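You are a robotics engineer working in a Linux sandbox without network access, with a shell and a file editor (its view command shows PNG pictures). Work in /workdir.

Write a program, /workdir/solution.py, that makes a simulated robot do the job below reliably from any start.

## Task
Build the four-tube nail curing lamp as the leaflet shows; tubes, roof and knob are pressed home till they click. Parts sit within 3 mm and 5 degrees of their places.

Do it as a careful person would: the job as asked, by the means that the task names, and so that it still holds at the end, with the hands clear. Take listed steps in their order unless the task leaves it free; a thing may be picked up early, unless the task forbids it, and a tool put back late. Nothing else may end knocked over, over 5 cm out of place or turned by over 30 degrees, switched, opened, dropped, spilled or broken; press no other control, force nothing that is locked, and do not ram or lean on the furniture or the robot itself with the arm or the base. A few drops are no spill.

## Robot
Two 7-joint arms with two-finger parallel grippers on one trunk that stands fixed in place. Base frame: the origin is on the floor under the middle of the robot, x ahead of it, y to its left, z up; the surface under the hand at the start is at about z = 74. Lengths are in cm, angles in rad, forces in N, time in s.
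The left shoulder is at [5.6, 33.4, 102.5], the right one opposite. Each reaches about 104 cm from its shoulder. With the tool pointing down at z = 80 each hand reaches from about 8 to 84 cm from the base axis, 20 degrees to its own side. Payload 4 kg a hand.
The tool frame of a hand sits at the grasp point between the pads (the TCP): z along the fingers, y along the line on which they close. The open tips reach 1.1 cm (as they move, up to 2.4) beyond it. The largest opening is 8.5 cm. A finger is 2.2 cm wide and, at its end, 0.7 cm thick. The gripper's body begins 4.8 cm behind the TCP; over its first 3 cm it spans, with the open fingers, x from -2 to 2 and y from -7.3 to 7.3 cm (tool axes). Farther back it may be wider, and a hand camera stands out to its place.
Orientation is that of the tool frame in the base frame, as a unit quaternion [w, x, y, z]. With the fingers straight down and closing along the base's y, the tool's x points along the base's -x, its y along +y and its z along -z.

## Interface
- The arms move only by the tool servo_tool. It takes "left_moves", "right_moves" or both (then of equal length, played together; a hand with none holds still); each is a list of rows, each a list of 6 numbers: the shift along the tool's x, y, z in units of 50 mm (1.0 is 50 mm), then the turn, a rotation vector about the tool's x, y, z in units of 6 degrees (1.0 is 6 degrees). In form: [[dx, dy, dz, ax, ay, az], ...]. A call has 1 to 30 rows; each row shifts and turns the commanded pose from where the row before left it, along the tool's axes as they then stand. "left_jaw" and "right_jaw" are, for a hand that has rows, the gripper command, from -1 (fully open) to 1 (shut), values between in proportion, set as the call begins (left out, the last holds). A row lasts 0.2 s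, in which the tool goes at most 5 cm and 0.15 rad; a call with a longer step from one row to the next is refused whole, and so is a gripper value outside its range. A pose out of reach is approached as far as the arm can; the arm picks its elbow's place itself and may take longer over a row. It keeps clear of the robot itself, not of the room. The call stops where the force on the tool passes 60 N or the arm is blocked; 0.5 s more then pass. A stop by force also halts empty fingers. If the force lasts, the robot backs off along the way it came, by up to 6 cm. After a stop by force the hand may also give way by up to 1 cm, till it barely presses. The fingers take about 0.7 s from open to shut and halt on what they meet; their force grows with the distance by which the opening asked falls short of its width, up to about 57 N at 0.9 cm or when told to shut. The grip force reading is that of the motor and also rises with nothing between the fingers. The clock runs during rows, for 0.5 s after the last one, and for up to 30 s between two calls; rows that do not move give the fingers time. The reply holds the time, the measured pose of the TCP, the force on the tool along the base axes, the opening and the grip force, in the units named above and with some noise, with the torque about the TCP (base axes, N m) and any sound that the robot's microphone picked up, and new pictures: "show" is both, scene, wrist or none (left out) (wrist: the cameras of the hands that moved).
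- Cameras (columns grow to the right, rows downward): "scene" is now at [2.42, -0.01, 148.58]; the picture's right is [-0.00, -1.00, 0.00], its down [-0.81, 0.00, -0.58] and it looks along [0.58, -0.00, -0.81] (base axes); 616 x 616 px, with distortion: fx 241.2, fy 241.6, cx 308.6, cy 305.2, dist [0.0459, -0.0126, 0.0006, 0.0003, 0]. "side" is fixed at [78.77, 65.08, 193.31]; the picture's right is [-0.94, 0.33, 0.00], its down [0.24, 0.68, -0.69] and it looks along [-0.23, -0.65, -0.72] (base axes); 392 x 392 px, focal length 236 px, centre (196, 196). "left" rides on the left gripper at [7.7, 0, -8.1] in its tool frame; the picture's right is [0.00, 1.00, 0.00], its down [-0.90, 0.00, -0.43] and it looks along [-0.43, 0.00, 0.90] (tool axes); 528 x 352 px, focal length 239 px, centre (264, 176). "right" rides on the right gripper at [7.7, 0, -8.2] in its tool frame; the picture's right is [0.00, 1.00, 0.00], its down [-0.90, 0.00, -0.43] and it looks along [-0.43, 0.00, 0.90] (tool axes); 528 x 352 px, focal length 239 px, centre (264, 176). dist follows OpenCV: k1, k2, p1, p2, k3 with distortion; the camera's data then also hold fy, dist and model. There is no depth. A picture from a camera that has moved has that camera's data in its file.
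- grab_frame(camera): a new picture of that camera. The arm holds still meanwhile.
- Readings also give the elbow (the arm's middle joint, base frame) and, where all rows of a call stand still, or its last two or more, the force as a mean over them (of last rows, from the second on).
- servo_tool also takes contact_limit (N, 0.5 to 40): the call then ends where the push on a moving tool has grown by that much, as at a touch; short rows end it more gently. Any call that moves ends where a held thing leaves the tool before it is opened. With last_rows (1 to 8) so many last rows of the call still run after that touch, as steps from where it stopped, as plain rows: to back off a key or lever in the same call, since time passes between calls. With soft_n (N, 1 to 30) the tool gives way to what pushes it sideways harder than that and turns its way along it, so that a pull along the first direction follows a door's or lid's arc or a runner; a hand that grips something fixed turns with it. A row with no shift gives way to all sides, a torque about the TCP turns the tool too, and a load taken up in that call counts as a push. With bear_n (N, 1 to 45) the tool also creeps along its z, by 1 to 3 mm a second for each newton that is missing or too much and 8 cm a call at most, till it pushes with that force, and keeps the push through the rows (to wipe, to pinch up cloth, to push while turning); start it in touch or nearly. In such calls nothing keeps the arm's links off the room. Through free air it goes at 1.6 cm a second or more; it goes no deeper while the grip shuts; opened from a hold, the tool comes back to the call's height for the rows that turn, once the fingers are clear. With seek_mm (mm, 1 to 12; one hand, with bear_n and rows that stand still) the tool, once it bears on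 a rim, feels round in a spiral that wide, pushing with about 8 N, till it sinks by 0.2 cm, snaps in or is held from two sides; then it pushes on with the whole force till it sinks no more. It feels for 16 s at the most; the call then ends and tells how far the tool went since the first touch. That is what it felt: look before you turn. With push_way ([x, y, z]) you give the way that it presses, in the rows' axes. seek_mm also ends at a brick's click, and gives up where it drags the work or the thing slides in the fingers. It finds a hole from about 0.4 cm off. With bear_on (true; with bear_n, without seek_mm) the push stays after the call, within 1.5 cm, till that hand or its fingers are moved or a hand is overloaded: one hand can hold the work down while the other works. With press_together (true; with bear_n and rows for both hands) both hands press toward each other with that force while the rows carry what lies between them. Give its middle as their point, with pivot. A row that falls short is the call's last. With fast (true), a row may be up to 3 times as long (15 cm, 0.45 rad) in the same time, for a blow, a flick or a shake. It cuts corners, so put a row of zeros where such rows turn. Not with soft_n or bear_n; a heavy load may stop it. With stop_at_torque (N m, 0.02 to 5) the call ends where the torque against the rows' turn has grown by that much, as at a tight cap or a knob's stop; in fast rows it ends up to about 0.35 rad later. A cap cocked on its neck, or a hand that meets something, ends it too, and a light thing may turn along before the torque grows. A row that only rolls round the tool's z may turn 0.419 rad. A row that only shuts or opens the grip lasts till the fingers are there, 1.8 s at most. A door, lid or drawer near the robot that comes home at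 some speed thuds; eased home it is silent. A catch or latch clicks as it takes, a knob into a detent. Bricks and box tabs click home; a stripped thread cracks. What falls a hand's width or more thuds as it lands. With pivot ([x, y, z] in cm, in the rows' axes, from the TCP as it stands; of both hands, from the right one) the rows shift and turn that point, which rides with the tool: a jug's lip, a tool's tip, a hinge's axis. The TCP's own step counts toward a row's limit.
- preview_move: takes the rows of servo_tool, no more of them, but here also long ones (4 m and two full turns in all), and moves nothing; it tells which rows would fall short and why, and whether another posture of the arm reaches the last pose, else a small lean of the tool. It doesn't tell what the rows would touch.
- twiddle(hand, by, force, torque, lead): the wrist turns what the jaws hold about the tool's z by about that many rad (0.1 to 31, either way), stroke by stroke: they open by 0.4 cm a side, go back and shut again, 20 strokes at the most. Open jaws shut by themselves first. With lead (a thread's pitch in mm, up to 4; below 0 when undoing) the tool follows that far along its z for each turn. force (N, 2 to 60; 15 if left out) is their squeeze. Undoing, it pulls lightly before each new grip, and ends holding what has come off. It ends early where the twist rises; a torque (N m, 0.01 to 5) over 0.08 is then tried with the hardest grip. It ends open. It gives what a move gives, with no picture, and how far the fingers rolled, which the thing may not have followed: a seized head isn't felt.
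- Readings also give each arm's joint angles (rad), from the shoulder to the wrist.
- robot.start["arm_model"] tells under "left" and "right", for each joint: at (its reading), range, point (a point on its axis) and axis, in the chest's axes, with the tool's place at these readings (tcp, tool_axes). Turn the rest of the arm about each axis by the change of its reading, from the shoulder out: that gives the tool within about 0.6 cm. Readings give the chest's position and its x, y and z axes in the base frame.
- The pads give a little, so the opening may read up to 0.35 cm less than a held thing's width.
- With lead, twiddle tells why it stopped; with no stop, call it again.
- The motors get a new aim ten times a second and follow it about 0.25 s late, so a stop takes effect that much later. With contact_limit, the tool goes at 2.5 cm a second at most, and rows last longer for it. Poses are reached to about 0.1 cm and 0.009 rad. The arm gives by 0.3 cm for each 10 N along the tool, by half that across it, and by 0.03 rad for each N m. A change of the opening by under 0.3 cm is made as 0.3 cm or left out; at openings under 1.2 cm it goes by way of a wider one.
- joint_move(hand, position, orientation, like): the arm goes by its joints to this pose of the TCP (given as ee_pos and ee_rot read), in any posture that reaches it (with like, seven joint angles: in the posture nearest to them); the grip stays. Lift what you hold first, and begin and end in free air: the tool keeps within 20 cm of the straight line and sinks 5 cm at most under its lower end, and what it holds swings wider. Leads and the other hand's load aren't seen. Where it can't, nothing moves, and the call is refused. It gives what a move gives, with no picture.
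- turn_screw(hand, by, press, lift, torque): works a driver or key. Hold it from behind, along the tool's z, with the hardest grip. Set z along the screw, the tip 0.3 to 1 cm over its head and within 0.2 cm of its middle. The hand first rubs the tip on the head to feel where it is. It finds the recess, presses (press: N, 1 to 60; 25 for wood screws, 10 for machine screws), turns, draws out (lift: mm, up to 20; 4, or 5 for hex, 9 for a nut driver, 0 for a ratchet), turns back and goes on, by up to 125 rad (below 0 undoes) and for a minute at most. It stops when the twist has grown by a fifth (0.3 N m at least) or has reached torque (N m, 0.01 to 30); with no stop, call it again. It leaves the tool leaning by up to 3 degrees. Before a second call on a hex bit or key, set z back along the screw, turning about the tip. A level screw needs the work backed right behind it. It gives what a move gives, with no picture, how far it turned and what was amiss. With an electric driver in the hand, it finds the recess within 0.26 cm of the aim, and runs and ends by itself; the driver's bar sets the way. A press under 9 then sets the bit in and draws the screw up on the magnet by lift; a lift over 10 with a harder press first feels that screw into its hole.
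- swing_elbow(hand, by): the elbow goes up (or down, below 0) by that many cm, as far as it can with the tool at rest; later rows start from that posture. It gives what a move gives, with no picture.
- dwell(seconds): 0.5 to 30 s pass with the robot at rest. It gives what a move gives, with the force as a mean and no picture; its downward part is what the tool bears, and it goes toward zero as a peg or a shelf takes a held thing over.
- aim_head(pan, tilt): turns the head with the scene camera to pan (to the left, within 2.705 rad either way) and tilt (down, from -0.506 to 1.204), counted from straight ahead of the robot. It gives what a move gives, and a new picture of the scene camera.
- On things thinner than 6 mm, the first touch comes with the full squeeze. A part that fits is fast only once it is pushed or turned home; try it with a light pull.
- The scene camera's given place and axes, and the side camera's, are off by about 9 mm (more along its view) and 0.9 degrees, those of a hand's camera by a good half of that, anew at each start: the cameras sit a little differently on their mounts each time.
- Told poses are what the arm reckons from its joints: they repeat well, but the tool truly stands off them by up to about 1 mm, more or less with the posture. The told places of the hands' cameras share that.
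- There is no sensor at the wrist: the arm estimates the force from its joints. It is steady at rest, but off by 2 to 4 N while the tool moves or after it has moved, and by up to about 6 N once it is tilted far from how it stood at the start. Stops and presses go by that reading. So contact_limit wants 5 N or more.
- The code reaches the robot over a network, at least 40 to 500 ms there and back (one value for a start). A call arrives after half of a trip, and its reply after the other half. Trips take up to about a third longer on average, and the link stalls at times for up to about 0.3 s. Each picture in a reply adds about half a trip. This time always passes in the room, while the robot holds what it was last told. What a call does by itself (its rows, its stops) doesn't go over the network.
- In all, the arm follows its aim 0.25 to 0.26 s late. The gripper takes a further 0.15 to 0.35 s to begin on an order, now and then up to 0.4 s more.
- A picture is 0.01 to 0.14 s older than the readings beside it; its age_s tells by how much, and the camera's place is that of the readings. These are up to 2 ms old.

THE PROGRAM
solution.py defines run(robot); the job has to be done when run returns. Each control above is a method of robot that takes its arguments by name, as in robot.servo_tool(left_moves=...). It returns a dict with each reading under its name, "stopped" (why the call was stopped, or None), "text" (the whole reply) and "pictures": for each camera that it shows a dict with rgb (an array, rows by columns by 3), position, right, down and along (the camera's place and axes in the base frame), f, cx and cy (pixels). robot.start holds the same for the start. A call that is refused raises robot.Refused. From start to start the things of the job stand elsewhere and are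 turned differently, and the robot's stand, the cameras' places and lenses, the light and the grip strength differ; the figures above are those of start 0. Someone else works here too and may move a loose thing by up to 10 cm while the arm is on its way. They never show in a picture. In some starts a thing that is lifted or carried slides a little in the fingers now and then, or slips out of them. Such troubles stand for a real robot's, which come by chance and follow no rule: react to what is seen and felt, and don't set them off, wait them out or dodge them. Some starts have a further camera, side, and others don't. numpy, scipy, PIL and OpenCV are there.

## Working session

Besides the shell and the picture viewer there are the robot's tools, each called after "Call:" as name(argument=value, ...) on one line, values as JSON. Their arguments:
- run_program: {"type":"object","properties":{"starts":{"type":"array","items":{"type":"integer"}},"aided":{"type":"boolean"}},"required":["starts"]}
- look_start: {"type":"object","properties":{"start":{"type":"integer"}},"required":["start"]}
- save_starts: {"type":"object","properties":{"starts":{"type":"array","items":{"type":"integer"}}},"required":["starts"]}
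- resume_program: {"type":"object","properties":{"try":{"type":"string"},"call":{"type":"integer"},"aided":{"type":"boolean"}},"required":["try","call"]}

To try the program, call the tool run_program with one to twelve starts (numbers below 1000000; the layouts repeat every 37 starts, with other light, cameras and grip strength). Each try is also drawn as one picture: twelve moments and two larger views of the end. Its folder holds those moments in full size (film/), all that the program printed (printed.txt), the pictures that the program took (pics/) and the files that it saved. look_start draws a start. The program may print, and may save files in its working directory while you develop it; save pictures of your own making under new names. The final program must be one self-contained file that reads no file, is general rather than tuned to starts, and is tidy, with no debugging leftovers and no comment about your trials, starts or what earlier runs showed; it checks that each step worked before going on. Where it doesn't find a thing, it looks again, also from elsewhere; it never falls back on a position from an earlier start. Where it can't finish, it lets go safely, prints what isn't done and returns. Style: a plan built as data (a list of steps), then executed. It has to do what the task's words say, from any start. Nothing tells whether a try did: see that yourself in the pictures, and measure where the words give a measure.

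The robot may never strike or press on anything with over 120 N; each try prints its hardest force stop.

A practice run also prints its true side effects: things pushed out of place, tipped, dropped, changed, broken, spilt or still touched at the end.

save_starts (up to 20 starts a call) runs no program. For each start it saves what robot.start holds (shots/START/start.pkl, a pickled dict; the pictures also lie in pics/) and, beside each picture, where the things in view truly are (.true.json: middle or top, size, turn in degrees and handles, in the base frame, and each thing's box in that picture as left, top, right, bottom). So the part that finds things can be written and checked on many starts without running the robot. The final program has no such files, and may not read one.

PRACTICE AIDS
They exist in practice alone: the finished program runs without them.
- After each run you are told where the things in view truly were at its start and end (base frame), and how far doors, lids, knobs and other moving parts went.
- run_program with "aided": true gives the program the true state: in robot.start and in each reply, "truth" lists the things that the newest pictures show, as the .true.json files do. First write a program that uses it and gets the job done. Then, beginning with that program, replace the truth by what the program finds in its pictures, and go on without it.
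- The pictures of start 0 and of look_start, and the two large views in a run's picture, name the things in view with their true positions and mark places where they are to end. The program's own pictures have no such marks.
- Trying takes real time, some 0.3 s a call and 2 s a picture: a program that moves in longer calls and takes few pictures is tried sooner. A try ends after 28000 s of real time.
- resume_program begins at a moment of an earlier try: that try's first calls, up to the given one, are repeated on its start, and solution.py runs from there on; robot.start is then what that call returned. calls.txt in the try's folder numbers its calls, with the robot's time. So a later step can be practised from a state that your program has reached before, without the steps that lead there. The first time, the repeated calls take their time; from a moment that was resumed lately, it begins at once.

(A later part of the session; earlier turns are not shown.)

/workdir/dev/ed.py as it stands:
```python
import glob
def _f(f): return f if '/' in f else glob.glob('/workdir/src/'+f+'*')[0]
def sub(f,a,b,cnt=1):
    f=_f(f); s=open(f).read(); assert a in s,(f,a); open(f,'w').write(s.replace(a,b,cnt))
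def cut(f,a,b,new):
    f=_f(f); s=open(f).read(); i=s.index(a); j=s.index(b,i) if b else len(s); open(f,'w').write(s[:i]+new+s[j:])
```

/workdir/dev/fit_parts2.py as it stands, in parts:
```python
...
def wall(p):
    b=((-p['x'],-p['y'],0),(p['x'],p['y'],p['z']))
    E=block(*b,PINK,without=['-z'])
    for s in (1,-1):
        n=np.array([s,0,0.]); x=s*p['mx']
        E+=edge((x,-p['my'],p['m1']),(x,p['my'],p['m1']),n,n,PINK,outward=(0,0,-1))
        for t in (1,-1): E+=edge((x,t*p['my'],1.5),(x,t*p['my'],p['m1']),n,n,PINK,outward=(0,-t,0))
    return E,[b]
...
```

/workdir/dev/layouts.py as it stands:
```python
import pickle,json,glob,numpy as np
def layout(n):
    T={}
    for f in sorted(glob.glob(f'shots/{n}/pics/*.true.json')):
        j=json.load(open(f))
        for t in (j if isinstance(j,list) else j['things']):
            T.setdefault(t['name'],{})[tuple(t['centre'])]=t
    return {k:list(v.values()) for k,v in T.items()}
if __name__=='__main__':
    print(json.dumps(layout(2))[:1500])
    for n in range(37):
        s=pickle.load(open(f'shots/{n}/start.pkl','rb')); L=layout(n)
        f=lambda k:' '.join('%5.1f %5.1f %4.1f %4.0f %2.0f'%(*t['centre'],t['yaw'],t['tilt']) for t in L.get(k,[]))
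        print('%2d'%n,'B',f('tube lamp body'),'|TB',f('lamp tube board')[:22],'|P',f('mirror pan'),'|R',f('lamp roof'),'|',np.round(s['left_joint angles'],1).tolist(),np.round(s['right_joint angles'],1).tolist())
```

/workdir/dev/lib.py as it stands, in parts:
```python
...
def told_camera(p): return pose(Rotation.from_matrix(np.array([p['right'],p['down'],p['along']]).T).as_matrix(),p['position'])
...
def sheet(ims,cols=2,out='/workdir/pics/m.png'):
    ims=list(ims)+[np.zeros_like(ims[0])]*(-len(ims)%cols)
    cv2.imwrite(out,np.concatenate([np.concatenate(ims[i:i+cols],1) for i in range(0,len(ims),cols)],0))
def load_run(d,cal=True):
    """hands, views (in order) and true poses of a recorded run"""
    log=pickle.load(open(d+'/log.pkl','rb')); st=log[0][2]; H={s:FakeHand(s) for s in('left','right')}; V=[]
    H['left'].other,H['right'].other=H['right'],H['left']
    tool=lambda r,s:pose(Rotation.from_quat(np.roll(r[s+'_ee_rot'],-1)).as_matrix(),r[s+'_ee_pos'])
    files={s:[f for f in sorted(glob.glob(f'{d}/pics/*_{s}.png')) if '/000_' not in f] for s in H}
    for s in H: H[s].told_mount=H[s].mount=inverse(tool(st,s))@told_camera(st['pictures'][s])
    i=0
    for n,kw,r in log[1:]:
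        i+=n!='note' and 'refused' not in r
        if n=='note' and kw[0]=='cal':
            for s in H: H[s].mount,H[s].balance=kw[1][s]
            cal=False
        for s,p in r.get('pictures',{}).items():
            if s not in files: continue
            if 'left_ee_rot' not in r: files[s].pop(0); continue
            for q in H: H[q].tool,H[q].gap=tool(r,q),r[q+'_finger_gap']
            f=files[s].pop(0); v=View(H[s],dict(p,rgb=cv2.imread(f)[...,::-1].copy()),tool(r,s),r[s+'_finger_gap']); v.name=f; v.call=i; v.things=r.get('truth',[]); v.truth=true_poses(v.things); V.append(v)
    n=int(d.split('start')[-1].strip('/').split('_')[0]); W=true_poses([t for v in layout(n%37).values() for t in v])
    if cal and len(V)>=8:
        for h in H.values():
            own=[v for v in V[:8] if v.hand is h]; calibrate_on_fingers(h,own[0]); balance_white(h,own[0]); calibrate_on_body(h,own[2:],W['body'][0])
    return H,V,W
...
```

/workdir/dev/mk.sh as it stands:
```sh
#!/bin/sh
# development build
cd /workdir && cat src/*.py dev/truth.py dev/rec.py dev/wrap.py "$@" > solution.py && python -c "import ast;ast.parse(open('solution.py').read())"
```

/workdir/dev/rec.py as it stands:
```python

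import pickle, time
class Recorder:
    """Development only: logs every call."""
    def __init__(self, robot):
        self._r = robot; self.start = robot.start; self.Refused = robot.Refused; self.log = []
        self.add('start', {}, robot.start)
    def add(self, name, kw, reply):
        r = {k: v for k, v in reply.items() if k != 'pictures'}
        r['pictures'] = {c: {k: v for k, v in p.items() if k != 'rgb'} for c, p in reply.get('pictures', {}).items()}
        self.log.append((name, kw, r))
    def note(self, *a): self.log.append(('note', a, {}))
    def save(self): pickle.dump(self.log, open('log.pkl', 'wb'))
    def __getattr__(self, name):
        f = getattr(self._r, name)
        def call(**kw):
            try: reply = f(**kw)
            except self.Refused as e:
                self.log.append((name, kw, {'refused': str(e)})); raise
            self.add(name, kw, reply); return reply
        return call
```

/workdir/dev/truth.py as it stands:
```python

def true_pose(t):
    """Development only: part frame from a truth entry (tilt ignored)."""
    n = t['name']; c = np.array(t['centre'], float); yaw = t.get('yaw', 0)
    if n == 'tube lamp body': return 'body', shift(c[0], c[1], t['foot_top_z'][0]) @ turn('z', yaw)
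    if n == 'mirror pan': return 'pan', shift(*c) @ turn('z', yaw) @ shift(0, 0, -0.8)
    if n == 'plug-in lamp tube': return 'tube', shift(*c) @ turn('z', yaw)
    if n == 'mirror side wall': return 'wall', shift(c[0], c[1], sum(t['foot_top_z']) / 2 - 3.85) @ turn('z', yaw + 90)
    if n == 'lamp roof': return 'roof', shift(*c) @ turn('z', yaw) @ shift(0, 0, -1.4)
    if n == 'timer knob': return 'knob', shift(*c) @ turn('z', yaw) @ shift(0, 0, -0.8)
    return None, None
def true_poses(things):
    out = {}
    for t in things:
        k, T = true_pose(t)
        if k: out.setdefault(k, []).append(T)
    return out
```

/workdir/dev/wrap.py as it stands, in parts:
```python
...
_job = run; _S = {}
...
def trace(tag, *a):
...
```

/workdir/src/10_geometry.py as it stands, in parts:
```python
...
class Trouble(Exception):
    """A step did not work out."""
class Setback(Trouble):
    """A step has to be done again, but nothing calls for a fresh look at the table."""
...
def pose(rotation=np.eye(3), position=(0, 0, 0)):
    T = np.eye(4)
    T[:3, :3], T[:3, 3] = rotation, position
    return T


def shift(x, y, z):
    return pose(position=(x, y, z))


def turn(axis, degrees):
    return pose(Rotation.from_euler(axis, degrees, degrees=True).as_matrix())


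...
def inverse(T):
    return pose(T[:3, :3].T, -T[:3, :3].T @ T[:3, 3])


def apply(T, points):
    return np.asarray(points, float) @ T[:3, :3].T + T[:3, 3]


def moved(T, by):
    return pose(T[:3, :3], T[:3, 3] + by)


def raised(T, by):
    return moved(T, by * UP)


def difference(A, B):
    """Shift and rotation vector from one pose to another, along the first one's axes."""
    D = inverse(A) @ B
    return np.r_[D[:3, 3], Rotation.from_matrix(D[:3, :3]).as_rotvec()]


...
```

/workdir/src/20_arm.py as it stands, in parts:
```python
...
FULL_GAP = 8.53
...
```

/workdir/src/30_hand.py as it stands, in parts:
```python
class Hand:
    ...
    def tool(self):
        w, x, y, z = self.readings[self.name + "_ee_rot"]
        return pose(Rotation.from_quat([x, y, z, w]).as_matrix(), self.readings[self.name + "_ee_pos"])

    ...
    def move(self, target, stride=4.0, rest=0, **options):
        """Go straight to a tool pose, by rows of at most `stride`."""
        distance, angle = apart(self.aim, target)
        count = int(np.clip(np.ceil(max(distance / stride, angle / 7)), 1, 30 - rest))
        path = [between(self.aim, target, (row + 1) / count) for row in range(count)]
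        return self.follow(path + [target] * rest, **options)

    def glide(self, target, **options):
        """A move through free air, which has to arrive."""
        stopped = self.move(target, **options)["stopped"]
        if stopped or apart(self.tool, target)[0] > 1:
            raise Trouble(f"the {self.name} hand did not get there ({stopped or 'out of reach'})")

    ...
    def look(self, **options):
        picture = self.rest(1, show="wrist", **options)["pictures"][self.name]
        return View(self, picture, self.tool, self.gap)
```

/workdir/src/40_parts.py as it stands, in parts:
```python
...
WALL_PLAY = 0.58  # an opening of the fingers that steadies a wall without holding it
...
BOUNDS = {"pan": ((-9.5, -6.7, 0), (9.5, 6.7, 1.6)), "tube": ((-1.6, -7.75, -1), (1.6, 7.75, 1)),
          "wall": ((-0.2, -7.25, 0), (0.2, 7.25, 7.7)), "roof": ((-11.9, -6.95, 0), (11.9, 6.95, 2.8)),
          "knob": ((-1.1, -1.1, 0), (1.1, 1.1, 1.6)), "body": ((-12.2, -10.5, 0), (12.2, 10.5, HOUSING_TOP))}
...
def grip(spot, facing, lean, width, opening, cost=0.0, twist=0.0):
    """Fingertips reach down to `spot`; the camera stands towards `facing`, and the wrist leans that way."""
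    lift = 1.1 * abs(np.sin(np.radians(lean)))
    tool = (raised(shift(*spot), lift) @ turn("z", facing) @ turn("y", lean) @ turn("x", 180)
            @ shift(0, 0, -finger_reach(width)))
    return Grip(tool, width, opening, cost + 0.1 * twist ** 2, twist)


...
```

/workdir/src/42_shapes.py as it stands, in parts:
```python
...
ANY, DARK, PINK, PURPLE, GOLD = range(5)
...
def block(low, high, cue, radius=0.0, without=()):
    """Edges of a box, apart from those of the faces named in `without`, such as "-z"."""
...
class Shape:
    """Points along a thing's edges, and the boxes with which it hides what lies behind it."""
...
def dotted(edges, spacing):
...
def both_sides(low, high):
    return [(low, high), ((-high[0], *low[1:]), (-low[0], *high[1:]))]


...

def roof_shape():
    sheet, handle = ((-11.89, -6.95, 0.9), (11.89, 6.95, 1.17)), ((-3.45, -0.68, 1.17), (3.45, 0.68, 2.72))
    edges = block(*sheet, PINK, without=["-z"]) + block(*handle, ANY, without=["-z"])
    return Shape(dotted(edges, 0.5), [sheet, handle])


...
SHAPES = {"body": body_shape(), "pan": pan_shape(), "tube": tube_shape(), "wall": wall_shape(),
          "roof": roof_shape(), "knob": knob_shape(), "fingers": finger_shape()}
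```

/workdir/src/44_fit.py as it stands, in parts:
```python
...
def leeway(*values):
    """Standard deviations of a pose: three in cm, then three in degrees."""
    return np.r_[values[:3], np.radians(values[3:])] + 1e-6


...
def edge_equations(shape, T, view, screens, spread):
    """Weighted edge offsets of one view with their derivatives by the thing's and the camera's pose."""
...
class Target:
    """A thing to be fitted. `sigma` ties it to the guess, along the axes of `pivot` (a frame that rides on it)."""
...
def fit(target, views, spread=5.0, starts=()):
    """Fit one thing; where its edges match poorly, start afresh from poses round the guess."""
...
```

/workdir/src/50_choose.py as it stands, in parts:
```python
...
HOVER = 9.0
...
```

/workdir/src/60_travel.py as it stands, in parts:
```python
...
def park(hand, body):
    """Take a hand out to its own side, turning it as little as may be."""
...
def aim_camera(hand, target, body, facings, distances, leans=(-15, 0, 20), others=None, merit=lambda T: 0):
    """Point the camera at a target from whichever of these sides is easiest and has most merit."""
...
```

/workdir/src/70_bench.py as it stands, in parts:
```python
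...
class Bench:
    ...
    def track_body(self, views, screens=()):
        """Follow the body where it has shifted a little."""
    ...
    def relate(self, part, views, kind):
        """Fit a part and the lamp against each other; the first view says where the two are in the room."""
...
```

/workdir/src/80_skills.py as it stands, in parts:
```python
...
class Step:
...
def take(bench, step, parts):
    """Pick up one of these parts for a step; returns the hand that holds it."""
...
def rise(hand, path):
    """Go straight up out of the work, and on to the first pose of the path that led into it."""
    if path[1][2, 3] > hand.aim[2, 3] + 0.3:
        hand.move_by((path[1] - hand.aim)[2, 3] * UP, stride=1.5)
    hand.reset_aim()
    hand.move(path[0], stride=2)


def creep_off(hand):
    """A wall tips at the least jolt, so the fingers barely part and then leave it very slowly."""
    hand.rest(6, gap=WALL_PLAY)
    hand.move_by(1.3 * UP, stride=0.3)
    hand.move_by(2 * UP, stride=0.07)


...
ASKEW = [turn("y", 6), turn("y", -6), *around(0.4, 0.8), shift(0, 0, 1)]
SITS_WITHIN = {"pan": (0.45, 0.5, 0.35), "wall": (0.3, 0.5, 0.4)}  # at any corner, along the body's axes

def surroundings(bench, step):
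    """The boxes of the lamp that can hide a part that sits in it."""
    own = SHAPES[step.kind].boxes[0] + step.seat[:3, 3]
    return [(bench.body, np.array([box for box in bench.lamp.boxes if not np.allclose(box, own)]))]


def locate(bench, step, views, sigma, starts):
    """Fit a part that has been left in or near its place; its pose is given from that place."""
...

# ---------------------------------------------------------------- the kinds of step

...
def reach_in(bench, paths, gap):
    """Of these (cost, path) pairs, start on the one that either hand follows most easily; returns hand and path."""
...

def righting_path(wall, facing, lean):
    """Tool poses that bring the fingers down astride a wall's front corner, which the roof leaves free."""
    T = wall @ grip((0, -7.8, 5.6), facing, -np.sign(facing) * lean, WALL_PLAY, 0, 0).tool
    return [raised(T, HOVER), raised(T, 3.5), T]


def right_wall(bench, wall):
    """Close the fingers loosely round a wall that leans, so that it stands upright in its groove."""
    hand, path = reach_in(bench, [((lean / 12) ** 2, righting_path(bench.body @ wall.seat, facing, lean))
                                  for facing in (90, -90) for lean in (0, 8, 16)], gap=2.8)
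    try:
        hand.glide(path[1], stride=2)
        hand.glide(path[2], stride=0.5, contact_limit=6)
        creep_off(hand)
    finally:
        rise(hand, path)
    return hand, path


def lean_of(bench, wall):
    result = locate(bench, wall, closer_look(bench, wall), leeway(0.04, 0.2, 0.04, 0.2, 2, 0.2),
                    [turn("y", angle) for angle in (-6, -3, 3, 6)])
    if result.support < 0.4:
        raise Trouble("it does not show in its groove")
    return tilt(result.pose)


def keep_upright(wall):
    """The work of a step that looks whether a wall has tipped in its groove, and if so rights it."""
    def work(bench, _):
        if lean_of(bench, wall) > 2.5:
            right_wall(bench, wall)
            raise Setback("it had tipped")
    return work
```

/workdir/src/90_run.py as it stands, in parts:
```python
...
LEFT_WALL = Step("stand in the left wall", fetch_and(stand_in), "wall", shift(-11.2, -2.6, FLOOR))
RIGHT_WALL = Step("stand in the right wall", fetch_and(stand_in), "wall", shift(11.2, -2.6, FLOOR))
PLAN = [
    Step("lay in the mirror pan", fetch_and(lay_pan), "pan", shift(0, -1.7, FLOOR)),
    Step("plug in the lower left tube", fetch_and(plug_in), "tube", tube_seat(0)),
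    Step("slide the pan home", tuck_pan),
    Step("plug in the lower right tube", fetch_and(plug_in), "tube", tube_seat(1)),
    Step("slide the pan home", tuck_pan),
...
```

```bash
cd /workdir && grep -v "route\|kept body\|relate" runs/033_start62/out.txt | cut -c1-170
```

```text
469 1085.2   shifted body sup 0.75 n825 ERR [-0.03 -0.02  0.05] -0.5
469 1085.2   starts [ 0.53  0.36  0.43  0.50  0.43] 
469 1085.2 inspect wall sup 0.51 n160 [ 0.01 -0.02  0.01][-0.00  0.32  0.04] ERR [ 0.01 -0.03  0.05] -0.4 tilt 0.3/0
469 1085.2 LEAN first -1 0.3 true -0.05 t0 
482 1117.1   shifted body sup 0.75 n769 ERR [-0.06 -0.09  0.03] -0.4
482 1117.1   starts [ 0.61  0.37  0.48  0.67  0.67] 
482 1117.1 inspect wall sup 0.68 n137 [ 0.01 -0.01 -0.02][-0.06  5.29  0.01] ERR [-0.32 -0.06  0.03] -0.4 tilt 5.3/6
482 1117.1 LEAN tipped -1 5.3 true  0.25 t6 
495 1156.0   shifted body sup 0.75 n767 ERR [-0.01 -0.08  0.01] -0.4
495 1156.0   starts [ 0.53  0.37  0.56  0.51  0.33] 
495 1156.0 inspect wall sup 0.52 n190 [-0.01  0.00 -0.01][-0.03 -0.15 -0.03] ERR [-0.02 -0.07  0.02] -0.5 tilt 0.1/0
495 1156.0 LEAN righted -1 0.1 true -0.05 t0 
500 1175.2   shifted body sup 0.80 n772 ERR [-0.05  0.00  0.01] -0.6
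500 1175.2   starts [ 0.61  0.81  0.62  0.42  0.34] 
500 1175.2 inspect wall sup 0.65 n193 [ 0.04  0.01 -0.07][-0.01  0.28 -0.01] ERR [-0.04  0.02 -0.00] -0.5 tilt 0.3/0
500 1175.2 LEAN first 1 0.3 true -0.03 t0 
513 1207.0   shifted body sup 0.81 n772 ERR [-0.07  0.03 -0.01] -0.7
513 1207.0   starts [ 0.45  0.76  0.73  0.39  0.33] 
513 1207.0 inspect wall sup 0.74 n107 [ 0.03  0.00 -0.02][-0.03 -4.54  0.01] ERR [ 0.26  0.02 -0.01] -0.6 tilt 4.5/6
513 1207.0 LEAN tipped 1 4.5 true -0.32 t6 
526 1245.3   shifted body sup 0.77 n773 ERR [-0.05  0.00 -0.00] -0.6
526 1245.3   starts [ 0.67  0.58  0.67  0.66  0.30] 
526 1245.3 inspect wall sup 0.66 n194 [ 0.04  0.01 -0.07][-0.03  0.48 -0.11] ERR [-0.06  0.02 -0.02] 0.3 tilt 0.5/0
526 1245.3 LEAN righted 1 0.5 true -0.03 t0 
```

```bash
cd /workdir && cat > dev/v_lean.py <<'E'
exec(open('/workdir/dev/lib.py').read())
d='runs/'+sys.argv[1]; H,V,W=load_run(d,cal=False); print([(v.call,v.hand.name[0]) for v in V])
ims=[]
for v in V:
    if str(v.call) in sys.argv[2:]:
        ims.append(cv2.resize(v.raw[...,::-1].copy(),None,fx=1.5,fy=1.5,interpolation=cv2.INTER_CUBIC))
sheet(ims)
E
python dev/v_lean.py 033_start62 4 6 17 19 35 37 48 50 || ls runs/033_start62/pics
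```

```text
523_right.json
523_right.png
525_right.json
525_right.png
537_right.json
537_right.png
539_right.json
539_right.png
550_right.json
550_right.png
552_right.json
552_right.png
556_right.json
556_right.png
558_right.json
558_right.png
569_right.json
569_right.png
571_right.json
571_right.png
583_right.json
583_right.png
585_right.json
585_right.png
586_scene.json
586_scene.png
587_left.json
587_left.png
588_right.json
588_right.pngTraceback (most recent call last):
  File "/workdir/dev/v_lean.py", line 2, in <module>
    d='runs/'+sys.argv[1]; H,V,W=load_run(d,cal=False); print([(v.call,v.hand.name[0]) for v in V])
                                 ~~~~~~~~^^^^^^^^^^^^^
  File "<string>", line 29, in load_run
KeyError: 'left'
```

```bash
cd /workdir && python - <<'E'
exec(open('/workdir/dev/ed.py').read())
sub('/workdir/dev/lib.py',"    for s in H: H[s].told_mount=H[s].mount=inverse(tool(st,s))@told_camera(st['pictures'][s])","    for s in H:\n        if s in st['pictures']: H[s].told_mount=H[s].mount=inverse(tool(st,s))@told_camera(st['pictures'][s])")
E
python dev/v_lean.py 033_start62 4 6 17 19 35 37 48 50
```

```text
[(4, 'r'), (6, 'r'), (17, 'r'), (19, 'r'), (30, 'r'), (32, 'r'), (35, 'r'), (37, 'r'), (48, 'r'), (50, 'r'), (61, 'r'), (63, 'r')]
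```

View /workdir/pics/m.png

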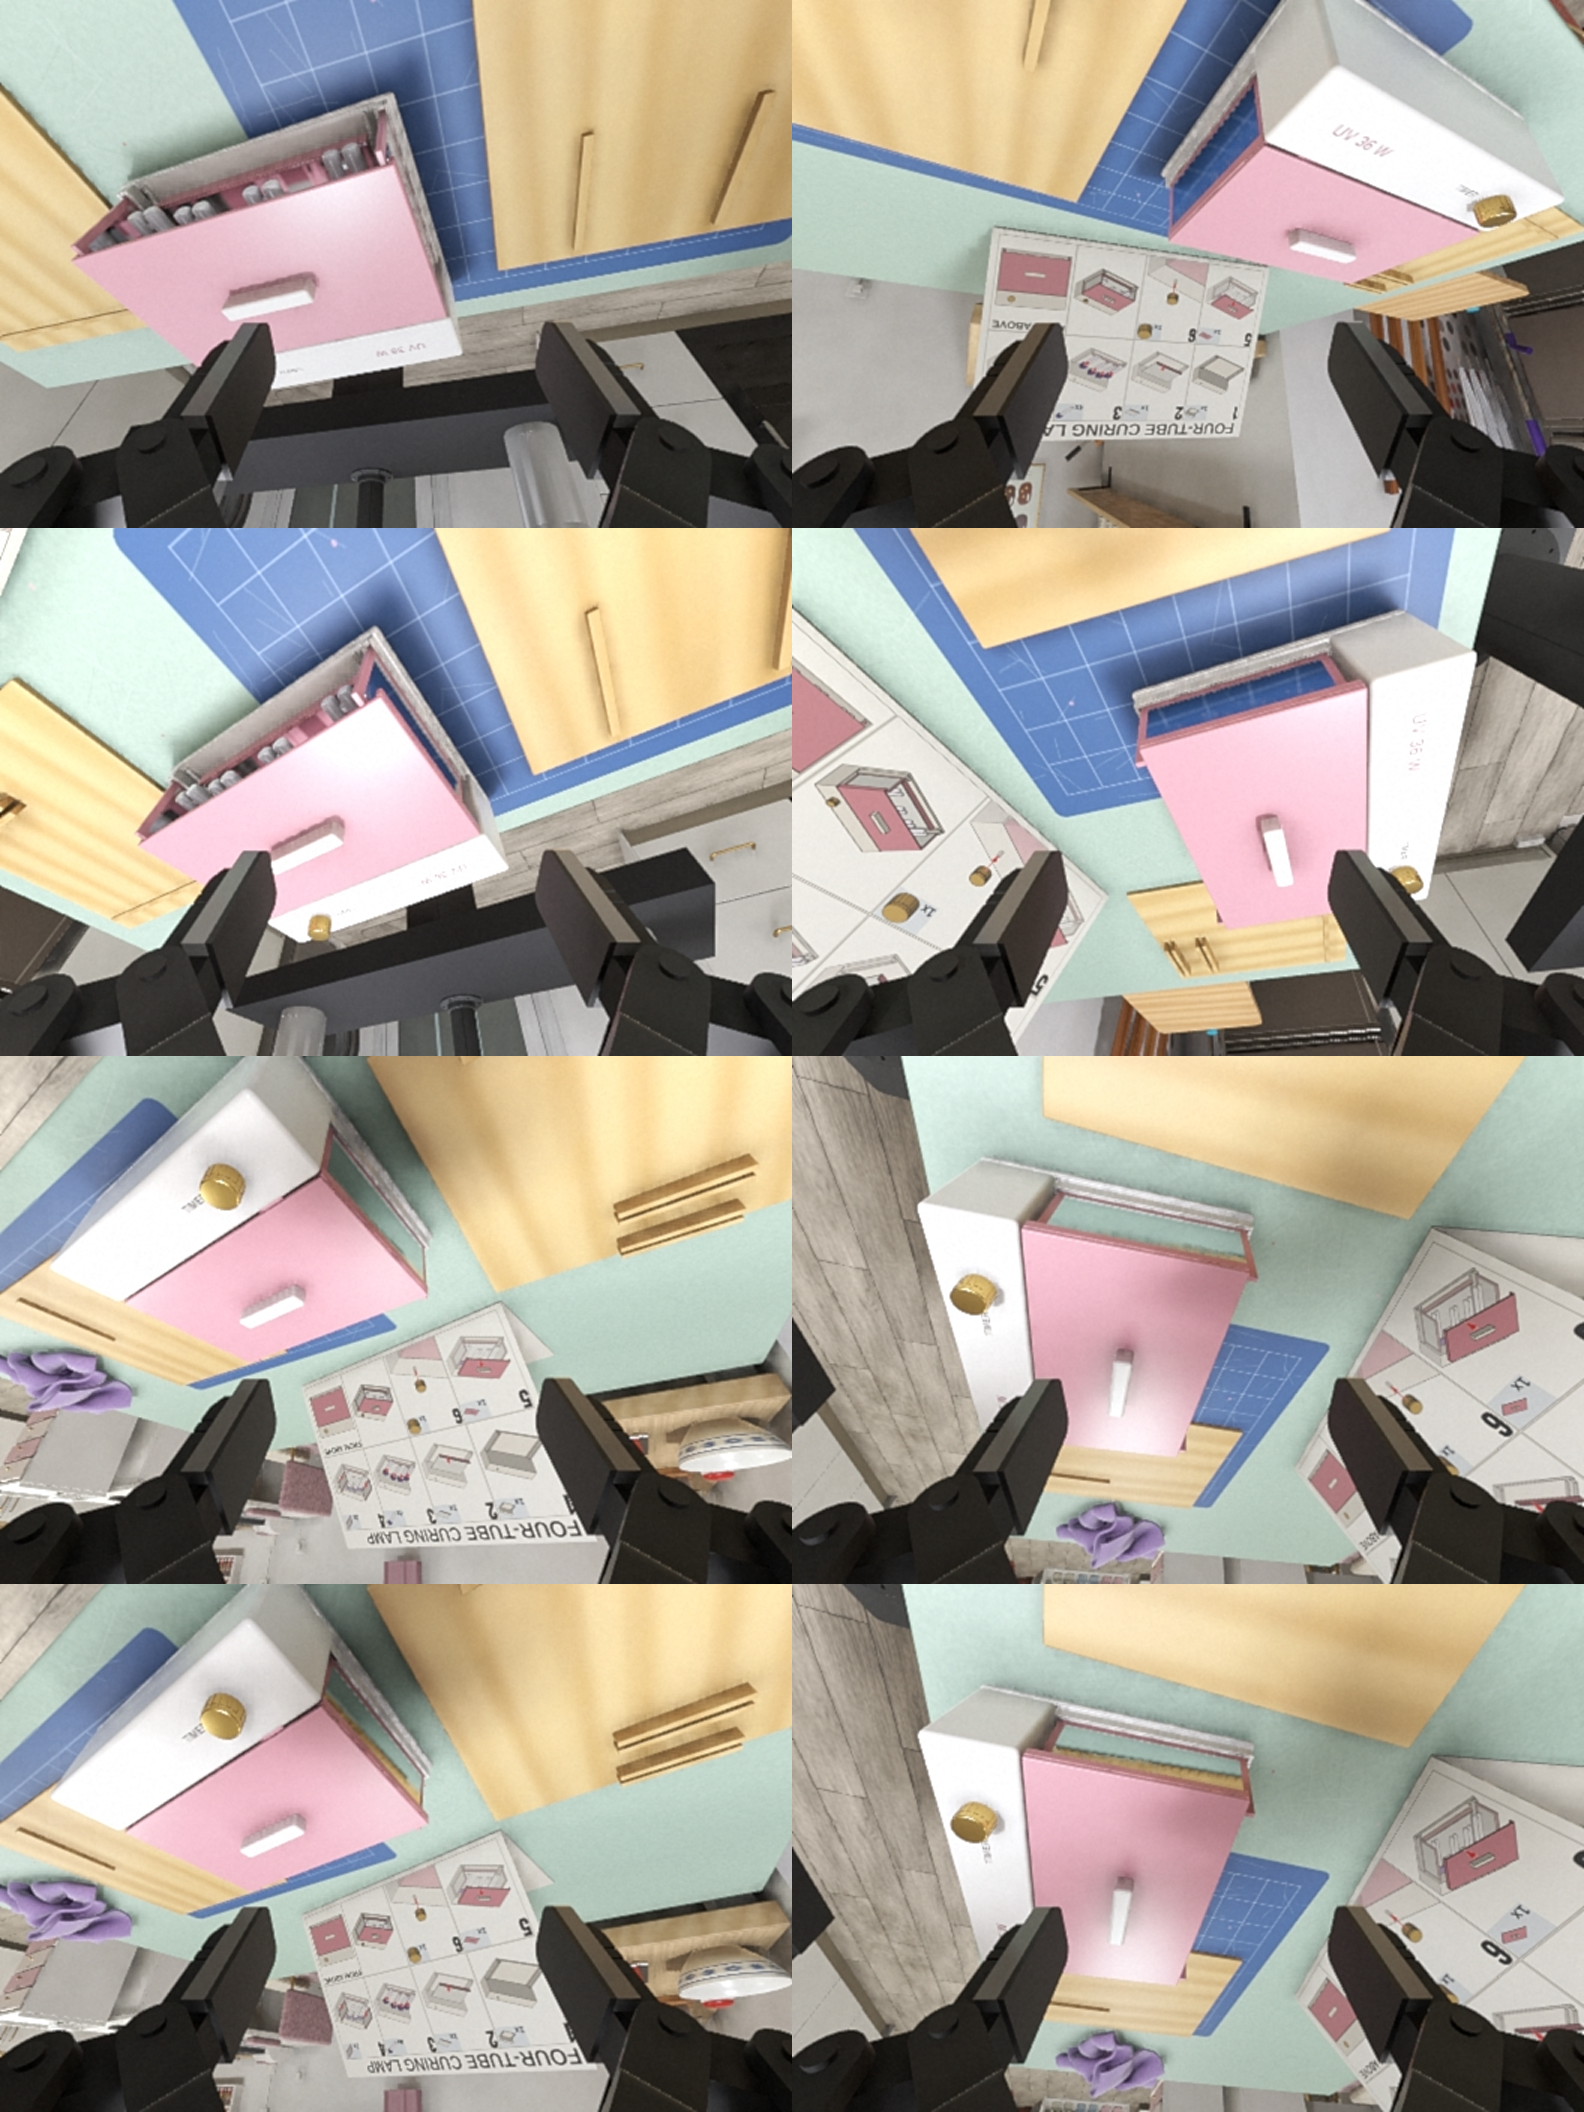

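```bash
cd /workdir && python - <<'E'
exec(open('/workdir/dev/ed.py').read())
sub('42','''    edges = block(*sheet, PINK, without=["-z"]) + block(*handle, ANY, without=["-z"])
    return Shape(dotted(edges, 0.5), [sheet, handle])''','''    edges = block(*sheet, PINK, without=["-z"]) + block(*handle, ANY, without=["-z"])
    return Shape(dotted(edges, 0.5), [sheet, handle] + both_sides((11.55, -6.95, 0), (11.89, 6.95, 0.9)))''')
sub('42','''def roof_shape():''','''def wall_front_shape():
    front = ((-0.19, -7.21, 1.2), (0.19, -3, 7.66))
    return Shape(dotted(block(*front, PINK, without=["-z", "+y"]), 0.12), [front])


def roof_shape():''')
sub('42','''"roof": roof_shape(), "knob"''','''"wall front": wall_front_shape(), "roof": roof_shape(), "knob"''')
cut('80','def surroundings(','# ---------------------------------------------------------------- the kinds of step','''def locate(bench, step, views):
    """Fit a part that has been left in or near its place."""
    shape = SHAPES[step.kind]
    bench.track_body(views, [(bench.body @ step.seat, shape.boxes)])
    sigma = leeway(0.2, 0.3, 0.15, 1, 5 if step.kind == "wall" else 1, 1.5)
    part = Target(shape, bench.body @ step.seat, sigma, bench.screens)
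    fits = [fit(replace(part, guess=part.guess @ start), views, 3) for start in [pose(), *ASKEW]]
    best = max(fits, key=lambda result: result.support + 0.04 * (result is fits[0]))
    result = bench.relate(replace(part, guess=best.pose), views, step.kind)
    trace("inspect " + step.kind, result, difference(bench.body @ step.seat, result.pose))
    return result


def closer_look(bench, step):
    """Two pictures of a part's place, from the hand that is nearer to it."""
    middle = apply(bench.body @ step.seat, np.mean(BOUNDS[step.kind], axis=0))
    hand, views = max(bench.hands, key=lambda hand: hand.side * middle[1]), []
    park(hand.other, bench.body)
    for facings in (range(90, 181, 15), range(195, 286, 15)):
        aim_camera(hand, middle, bench.body, facings, [28, 34])
        views.append(hand.look(gap=FULL_GAP))
    return views


def inspect(bench, step, views):
    """Check that a part that does not click sits in its place; one that sits beside it is taken out again."""
    result = locate(bench, step, views or closer_look(bench, step))
    if result.support < 0.5:
        if not views:
            bench.placed.discard(step)
        raise Trouble("it does not show in its place")
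    corners = np.array(list(itertools.product(*zip(*BOUNDS[step.kind]))))
    if np.any(np.abs(apply(inverse(bench.body @ step.seat) @ result.pose, corners) - corners) > SITS_WITHIN[step.kind]):
        take(bench, step, [result.pose])
        raise Setback("it sat beside its place")


''')
cut('80','def righting_path(',None,'''def righting_path(wall, facing, lean):
    """Tool poses that bring the fingers down astride a wall's front corner, which the roof leaves free."""
    T = wall @ grip((0, -7.8, 5.6), facing, -np.sign(facing) * lean, WALL_PLAY, 0, 0).tool
    return [raised(T, HOVER + 3), raised(T, 3.5), T]


def lean_of(bench, wall, views):
    """The angle by which a wall is seen to lean in its groove."""
    own = SHAPES["wall"].boxes[0] + wall.seat[:3, 3]
    screens = [(bench.body, np.array([box for box in bench.lamp.boxes if not np.allclose(box, own)]))]

    def support(angle, along):
        T = bench.body @ wall.seat @ turn("y", angle) @ shift(0, along, 0)
        found = np.concatenate([edge_equations(SHAPES["wall front"], T, view, screens, 1.5)[3] for view in views])
        return found.sum() / (len(found) + 5)

    angles = np.arange(-7, 7.1, 0.5)
    scores = np.array([max(support(angle, along) for along in (-0.25, -0.12, 0, 0.12, 0.25)) for angle in angles])
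    trace("lean", angles[np.argmax(scores)], " ".join("%2.0f" % (100 * s) for s in scores))
    if scores.max() < 0.3:
        raise Trouble("it does not show in its groove")
    return angles[np.argmax(scores)]


def keep_upright(wall):
    """The work of a step that looks whether a wall has tipped, and if so closes the fingers loosely round it."""
    def work(bench, _):
        body = bench.body
        hand, path = reach_in(bench, [((lean / 12) ** 2 + (facing > 0), righting_path(body @ wall.seat, facing, lean))
                                      for facing in (90, -90) for lean in (0, 8, 16)], gap=FULL_GAP)
        views = [hand.look()]
        bench.track_body(views)
        path = [bench.body @ inverse(body) @ T for T in path]
        try:
            hand.glide(path[1], stride=2, gap=3, rest=1)
            views.append(hand.look())
            bench.track_body(views)
            if abs(lean_of(bench, wall, views)) > 2.5:
                hand.glide(path[2], stride=0.5, contact_limit=6)
                creep_off(hand)
                raise Setback("it had tipped")
        finally:
            rise(hand, path)
    return work
''')
E
cat > dev/e_lean.py <<'E'

def _wall(b, side):
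    th = next(r['truth'] for n, k, r in _S['robot'].log[::-1] if r.get('truth'))
    B = true_poses(th).get('body', [b.body])[0]
    for t in th:
        c = apply(inverse(B), t['centre'])
        if 'wall' in t['name'] and c[0] * side > 5: return '%5.2f t%d' % (c[0] - side * 11.2, t['tilt'])
def _tip(wall, way, pref):
    def work(b, _):
        hand, path = reach_in(b, [((lean / 12) ** 2 + 3 * (facing != pref), righting_path(b.body @ wall.seat, facing, lean)) for facing in (90, -90) for lean in (0, 8, 16)], gap=2.8)
        for tag in ('before', 'after'):
            hand.glide(path[0], rest=1); views = [hand.look()]; hand.glide(path[1], rest=1); views.append(hand.look()); b.track_body(views)
            try: lean_of(b, wall, views)
            except Trouble: pass
            trace('TRUE', tag, pref, _wall(b, np.sign(wall.seat[0, 3])))
            if tag == 'before':
                hand.glide(path[2], stride=0.6)
                hand.move(moved(path[2], b.body[:3, 0] * way * 1.7), stride=0.3); hand.move(moved(path[2], b.body[:3, 0] * way * 0.3), stride=0.6); rise(hand, path)
        rise(hand, path)
    return Step('tip', work)
def experiment(robot):
    PLAN[14:14] = [_tip(LEFT_WALL, 1, 90), _tip(RIGHT_WALL, -1, 90)]
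    PLAN[10:10] = [_tip(LEFT_WALL, -1, 90), _tip(RIGHT_WALL, -1, -90)]
    _job(robot)
E
sh dev/mk.sh dev/e_lean.py
```

```text
(no output)
```

Call:
run_program(starts=[99,51,86,41], aided=true)

```text
start 99: the program ran to its end; ended at 1317 s after 617 calls; force stops 0; side effects: none; picture: runs/034_start99/film.png
truly, at the start (base frame, cm): tube lamp body middle [56.7, -12.6, 79.1], turned 92.0 degrees; mirror pan middle [51.1, -39.3, 76.2], turned 101.0 degrees; mirror side wall middle [71.0, 21.0, 78.6], turned -90.0 degrees; mirror side wall middle [76.0, 21.0, 78.6], turned -90.0 degrees; plug-in lamp tube middle [58.7, 27.0, 75.8], turned -90.0 degrees; plug-in lamp tube middle [58.7, 21.5, 75.8], turned -90.0 degrees; plug-in lamp tube middle [58.7, 16.0, 75.8], turned -90.0 degrees; plug-in lamp tube middle [58.7, 10.5, 75.8], turned -90.0 degrees; lamp roof middle [68.8, -44.3, 76.2], turned -91.0 degrees; timer knob middle [73.5, 7.5, 75.6], turned -90.0 degrees; lamp tube board middle [63.5, 16.5, 75.2], turned -90.0 degrees
truly, at the end (base frame, cm): tube lamp body middle [55.6, -12.9, 79.1], turned 93.0 degrees; mirror pan middle [57.4, -13.0, 75.9], turned 93.0 degrees; mirror side wall middle [58.7, -24.0, 78.9], turned 3.0 degrees; mirror side wall middle [57.7, -1.6, 78.9], turned 2.0 degrees; plug-in lamp tube middle [56.9, -4.8, 79.2], turned 93.0 degrees; plug-in lamp tube middle [57.1, -10.2, 81.2], turned 93.0 degrees; plug-in lamp tube middle [57.3, -15.6, 81.2], turned 93.0 degrees; plug-in lamp tube middle [57.6, -21.0, 79.2], turned 93.0 degrees; lamp roof middle [57.7, -12.8, 83.4], turned -87.0 degrees; timer knob middle [47.5, -6.3, 84.0], turned -118.0 degrees; lamp cover board middle [61.6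, -44.2, 74.7], turned -91.0 degrees
lay in the mirror pan: it sat beside its place
lay in the mirror pan: it sat beside its place
stand in the right wall: it slipped out of the fingers
stand in the right wall: the right arm was stopped (stopped (left hand): the held thing left the tool; the commanded pose is now the measured one)
stand in the right wall: it sat beside its place
check the right wall: it had tipped
check the left wall: it had tipped
check the left wall under the roof: it had tipped
check the right wall under the roof: it had tipped
The lamp is built.

start 51: the program ran to its end; ended at 1273 s after 517 calls; force stops 0; side effects: none; picture: runs/034_start51/film.png
truly, at the start (base frame, cm): tube lamp body middle [49.4, -7.6, 79.1], turned -174.0 degrees; mirror pan middle [47.3, -36.5, 76.3], turned 76.0 degrees; mirror side wall middle [65.6, 26.0, 78.6], turned -88.0 degrees; mirror side wall middle [70.6, 26.2, 78.6], turned -88.0 degrees; plug-in lamp tube middle [53.1, 31.5, 75.8], turned -88.0 degrees; plug-in lamp tube middle [53.3, 26.0, 75.8], turned -88.0 degrees; plug-in lamp tube middle [53.5, 20.5, 75.8], turned -88.0 degrees; plug-in lamp tube middle [53.8, 15.1, 75.8], turned -88.0 degrees; lamp roof middle [66.1, -34.9, 76.2], turned -89.0 degrees; timer knob middle [68.6, 12.6, 75.6], turned -88.0 degrees; lamp tube board middle [58.3, 21.2, 75.2], turned -88.0 degrees; lamp cover board middle [58.9, -35.0, 74.7], turned -89.0 degrees
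truly, at the end (base frame, cm): tube lamp body middle [49.5, -7.6, 79.1], turned -174.0 degrees; mirror pan middle [49.2, -5.9, 75.9], turned -174.0 degrees; mirror side wall middle [38.0, -6.2, 78.9], turned -84.0 degrees; mirror side wall middle [60.3, -3.6, 78.9], turned -83.0 degrees; plug-in lamp tube middle [57.3, -5.1, 79.2], turned -174.0 degrees; plug-in lamp tube middle [41.2, -6.9, 79.2], turned -174.0 degrees; plug-in lamp tube middle [52.0, -5.7, 81.2], turned -174.0 degrees; plug-in lamp tube middle [46.6, -6.3, 81.2], turned -174.0 degrees; lamp roof middle [49.2, -5.5, 83.4], turned 7.0 degrees; timer knob middle [43.4, -16.1, 84.0], turned -127.0 degrees; lamp cover board middle [58.9, -35.0, 74.7], turned -89.0 degrees; purple towel middle [58.4, -66.7, 76.2], its own corners [[58.4, -59.2, 74.3], [46.9, -68.8, 74.9], [68.4, -73.3, 74.3], [55.9, -59.5, 79.7]], 29% lying open; lamp tube board middle [58.3, 21.2, 75.2], turned -88.0 degrees
check the right wall: it had tipped
check the left wall: it had tipped
check the left wall under the roof: it had tipped
check the right wall under the roof: it had tipped
The lamp is built.

start 86: the program ran to its end; ended at 1206 s after 511 calls; force stops 0; side effects: none; picture: runs/034_start86/film.png
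truly, at the start (base frame, cm): tube lamp body middle [65.0, -8.0, 79.1], turned -90.0 degrees; mirror pan middle [52.6, -35.8, 76.3], turned 79.0 degrees; mirror side wall middle [76.5, 25.8, 78.6], turned -90.0 degrees; mirror side wall middle [81.5, 25.8, 78.6], turned -90.0 degrees; plug-in lamp tube middle [64.2, 31.7, 75.8], turned -90.0 degrees; plug-in lamp tube middle [64.2, 26.2, 75.8], turned -90.0 degrees; plug-in lamp tube middle [64.2, 20.7, 75.8], turned -90.0 degrees; plug-in lamp tube middle [64.2, 15.2, 75.8], turned -90.0 degrees; lamp roof middle [72.7, -36.0, 76.2], turned -87.0 degrees; timer knob middle [79.0, 12.3, 75.6], turned -90.0 degrees; lamp cover board middle [65.5, -36.3, 74.7], turned -87.0 degrees
truly, at the end (base frame, cm): tube lamp body middle [64.7, -8.8, 79.1], turned -91.0 degrees; mirror pan middle [62.9, -8.6, 75.9], turned -92.0 degrees; mirror side wall middle [62.4, 2.5, 78.9], turned -1.0 degrees; mirror side wall middle [61.7, -19.9, 78.9], turned -1.0 degrees; plug-in lamp tube middle [62.9, -16.8, 79.2], turned -91.0 degrees; plug-in lamp tube middle [63.2, -6.0, 81.2], turned -91.0 degrees; plug-in lamp tube middle [63.0, -11.4, 81.2], turned -91.0 degrees; lamp roof middle [62.6, -8.7, 83.4], turned -92.0 degrees; timer knob middle [72.3, -16.0, 84.0], turned -105.0 degrees; lamp cover board middle [65.5, -36.3, 74.7], turned -87.0 degrees
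check the right wall: it had tipped
check the left wall: it had tipped
check the left wall: it had tipped
check the left wall under the roof: it had tipped
check the right wall under the roof: it had tipped
The lamp is built.

start 41: the program ran to its end; ended at 946 s after 502 calls; force stops 0; side effects: none; picture: runs/034_start41/film.png
truly, at the start (base frame, cm): tube lamp body middle [55.0, -13.0, 79.1], turned -90.0 degrees; mirror pan middle [43.8, -41.6, 76.1], turned -172.0 degrees; mirror side wall middle [66.0, 21.0, 78.6], turned -90.0 degrees; mirror side wall middle [71.0, 21.0, 78.6], turned -90.0 degrees; plug-in lamp tube middle [53.7, 27.0, 75.8], turned -90.0 degrees; plug-in lamp tube middle [53.7, 21.5, 75.8], turned -90.0 degrees; plug-in lamp tube middle [53.7, 16.0, 75.8], turned -90.0 degrees; plug-in lamp tube middle [53.7, 10.5, 75.8], turned -90.0 degrees; lamp roof middle [63.9, -42.9, 76.2], turned -85.0 degrees; timer knob middle [68.5, 7.5, 75.6], turned -90.0 degrees; lamp tube board middle [58.5, 16.5, 75.2], turned -90.0 degrees; lamp cover board middle [56.7, -43.5, 74.7], turned -85.0 degrees; tube lamp leaflet middle [87.3, -11.1, 87.3], turned -94.0 degrees
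truly, at the end (base frame, cm): tube lamp body middle [54.6, -13.6, 79.1], turned -91.0 degrees; mirror pan middle [52.8, -13.6, 75.9], turned -91.0 degrees; mirror side wall middle [52.2, -2.3, 78.9], turned 179.0 degrees; mirror side wall middle [51.7, -24.8, 78.9], turned 179.0 degrees; plug-in lamp tube middle [53.2, -5.5, 79.2], turned -91.0 degrees; plug-in lamp tube middle [52.8, -21.7, 79.2], turned -91.0 degrees; plug-in lamp tube middle [53.0, -10.9, 81.2], turned -91.0 degrees; plug-in lamp tube middle [52.9, -16.3, 81.2], turned -91.0 degrees; lamp roof middle [52.5, -13.6, 83.4], turned -91.0 degrees; timer knob middle [62.2, -20.8, 84.0], turned -107.0 degrees; lamp cover board middle [56.7, -43.5, 74.7], turned -85.0 degrees; purple towel middle [58.4, -71.7, 76.2], its own corners [[58.4, -64.2, 74.3], [46.9, -73.8, 74.9], [68.4, -78.3, 74.3], [55.9, -64.5, 79.7]], 29% lying open
check the left wall: it had tipped
check the left wall under the roof: it had tipped
check the right wall under the roof: it had tipped
The lamp is built.
```

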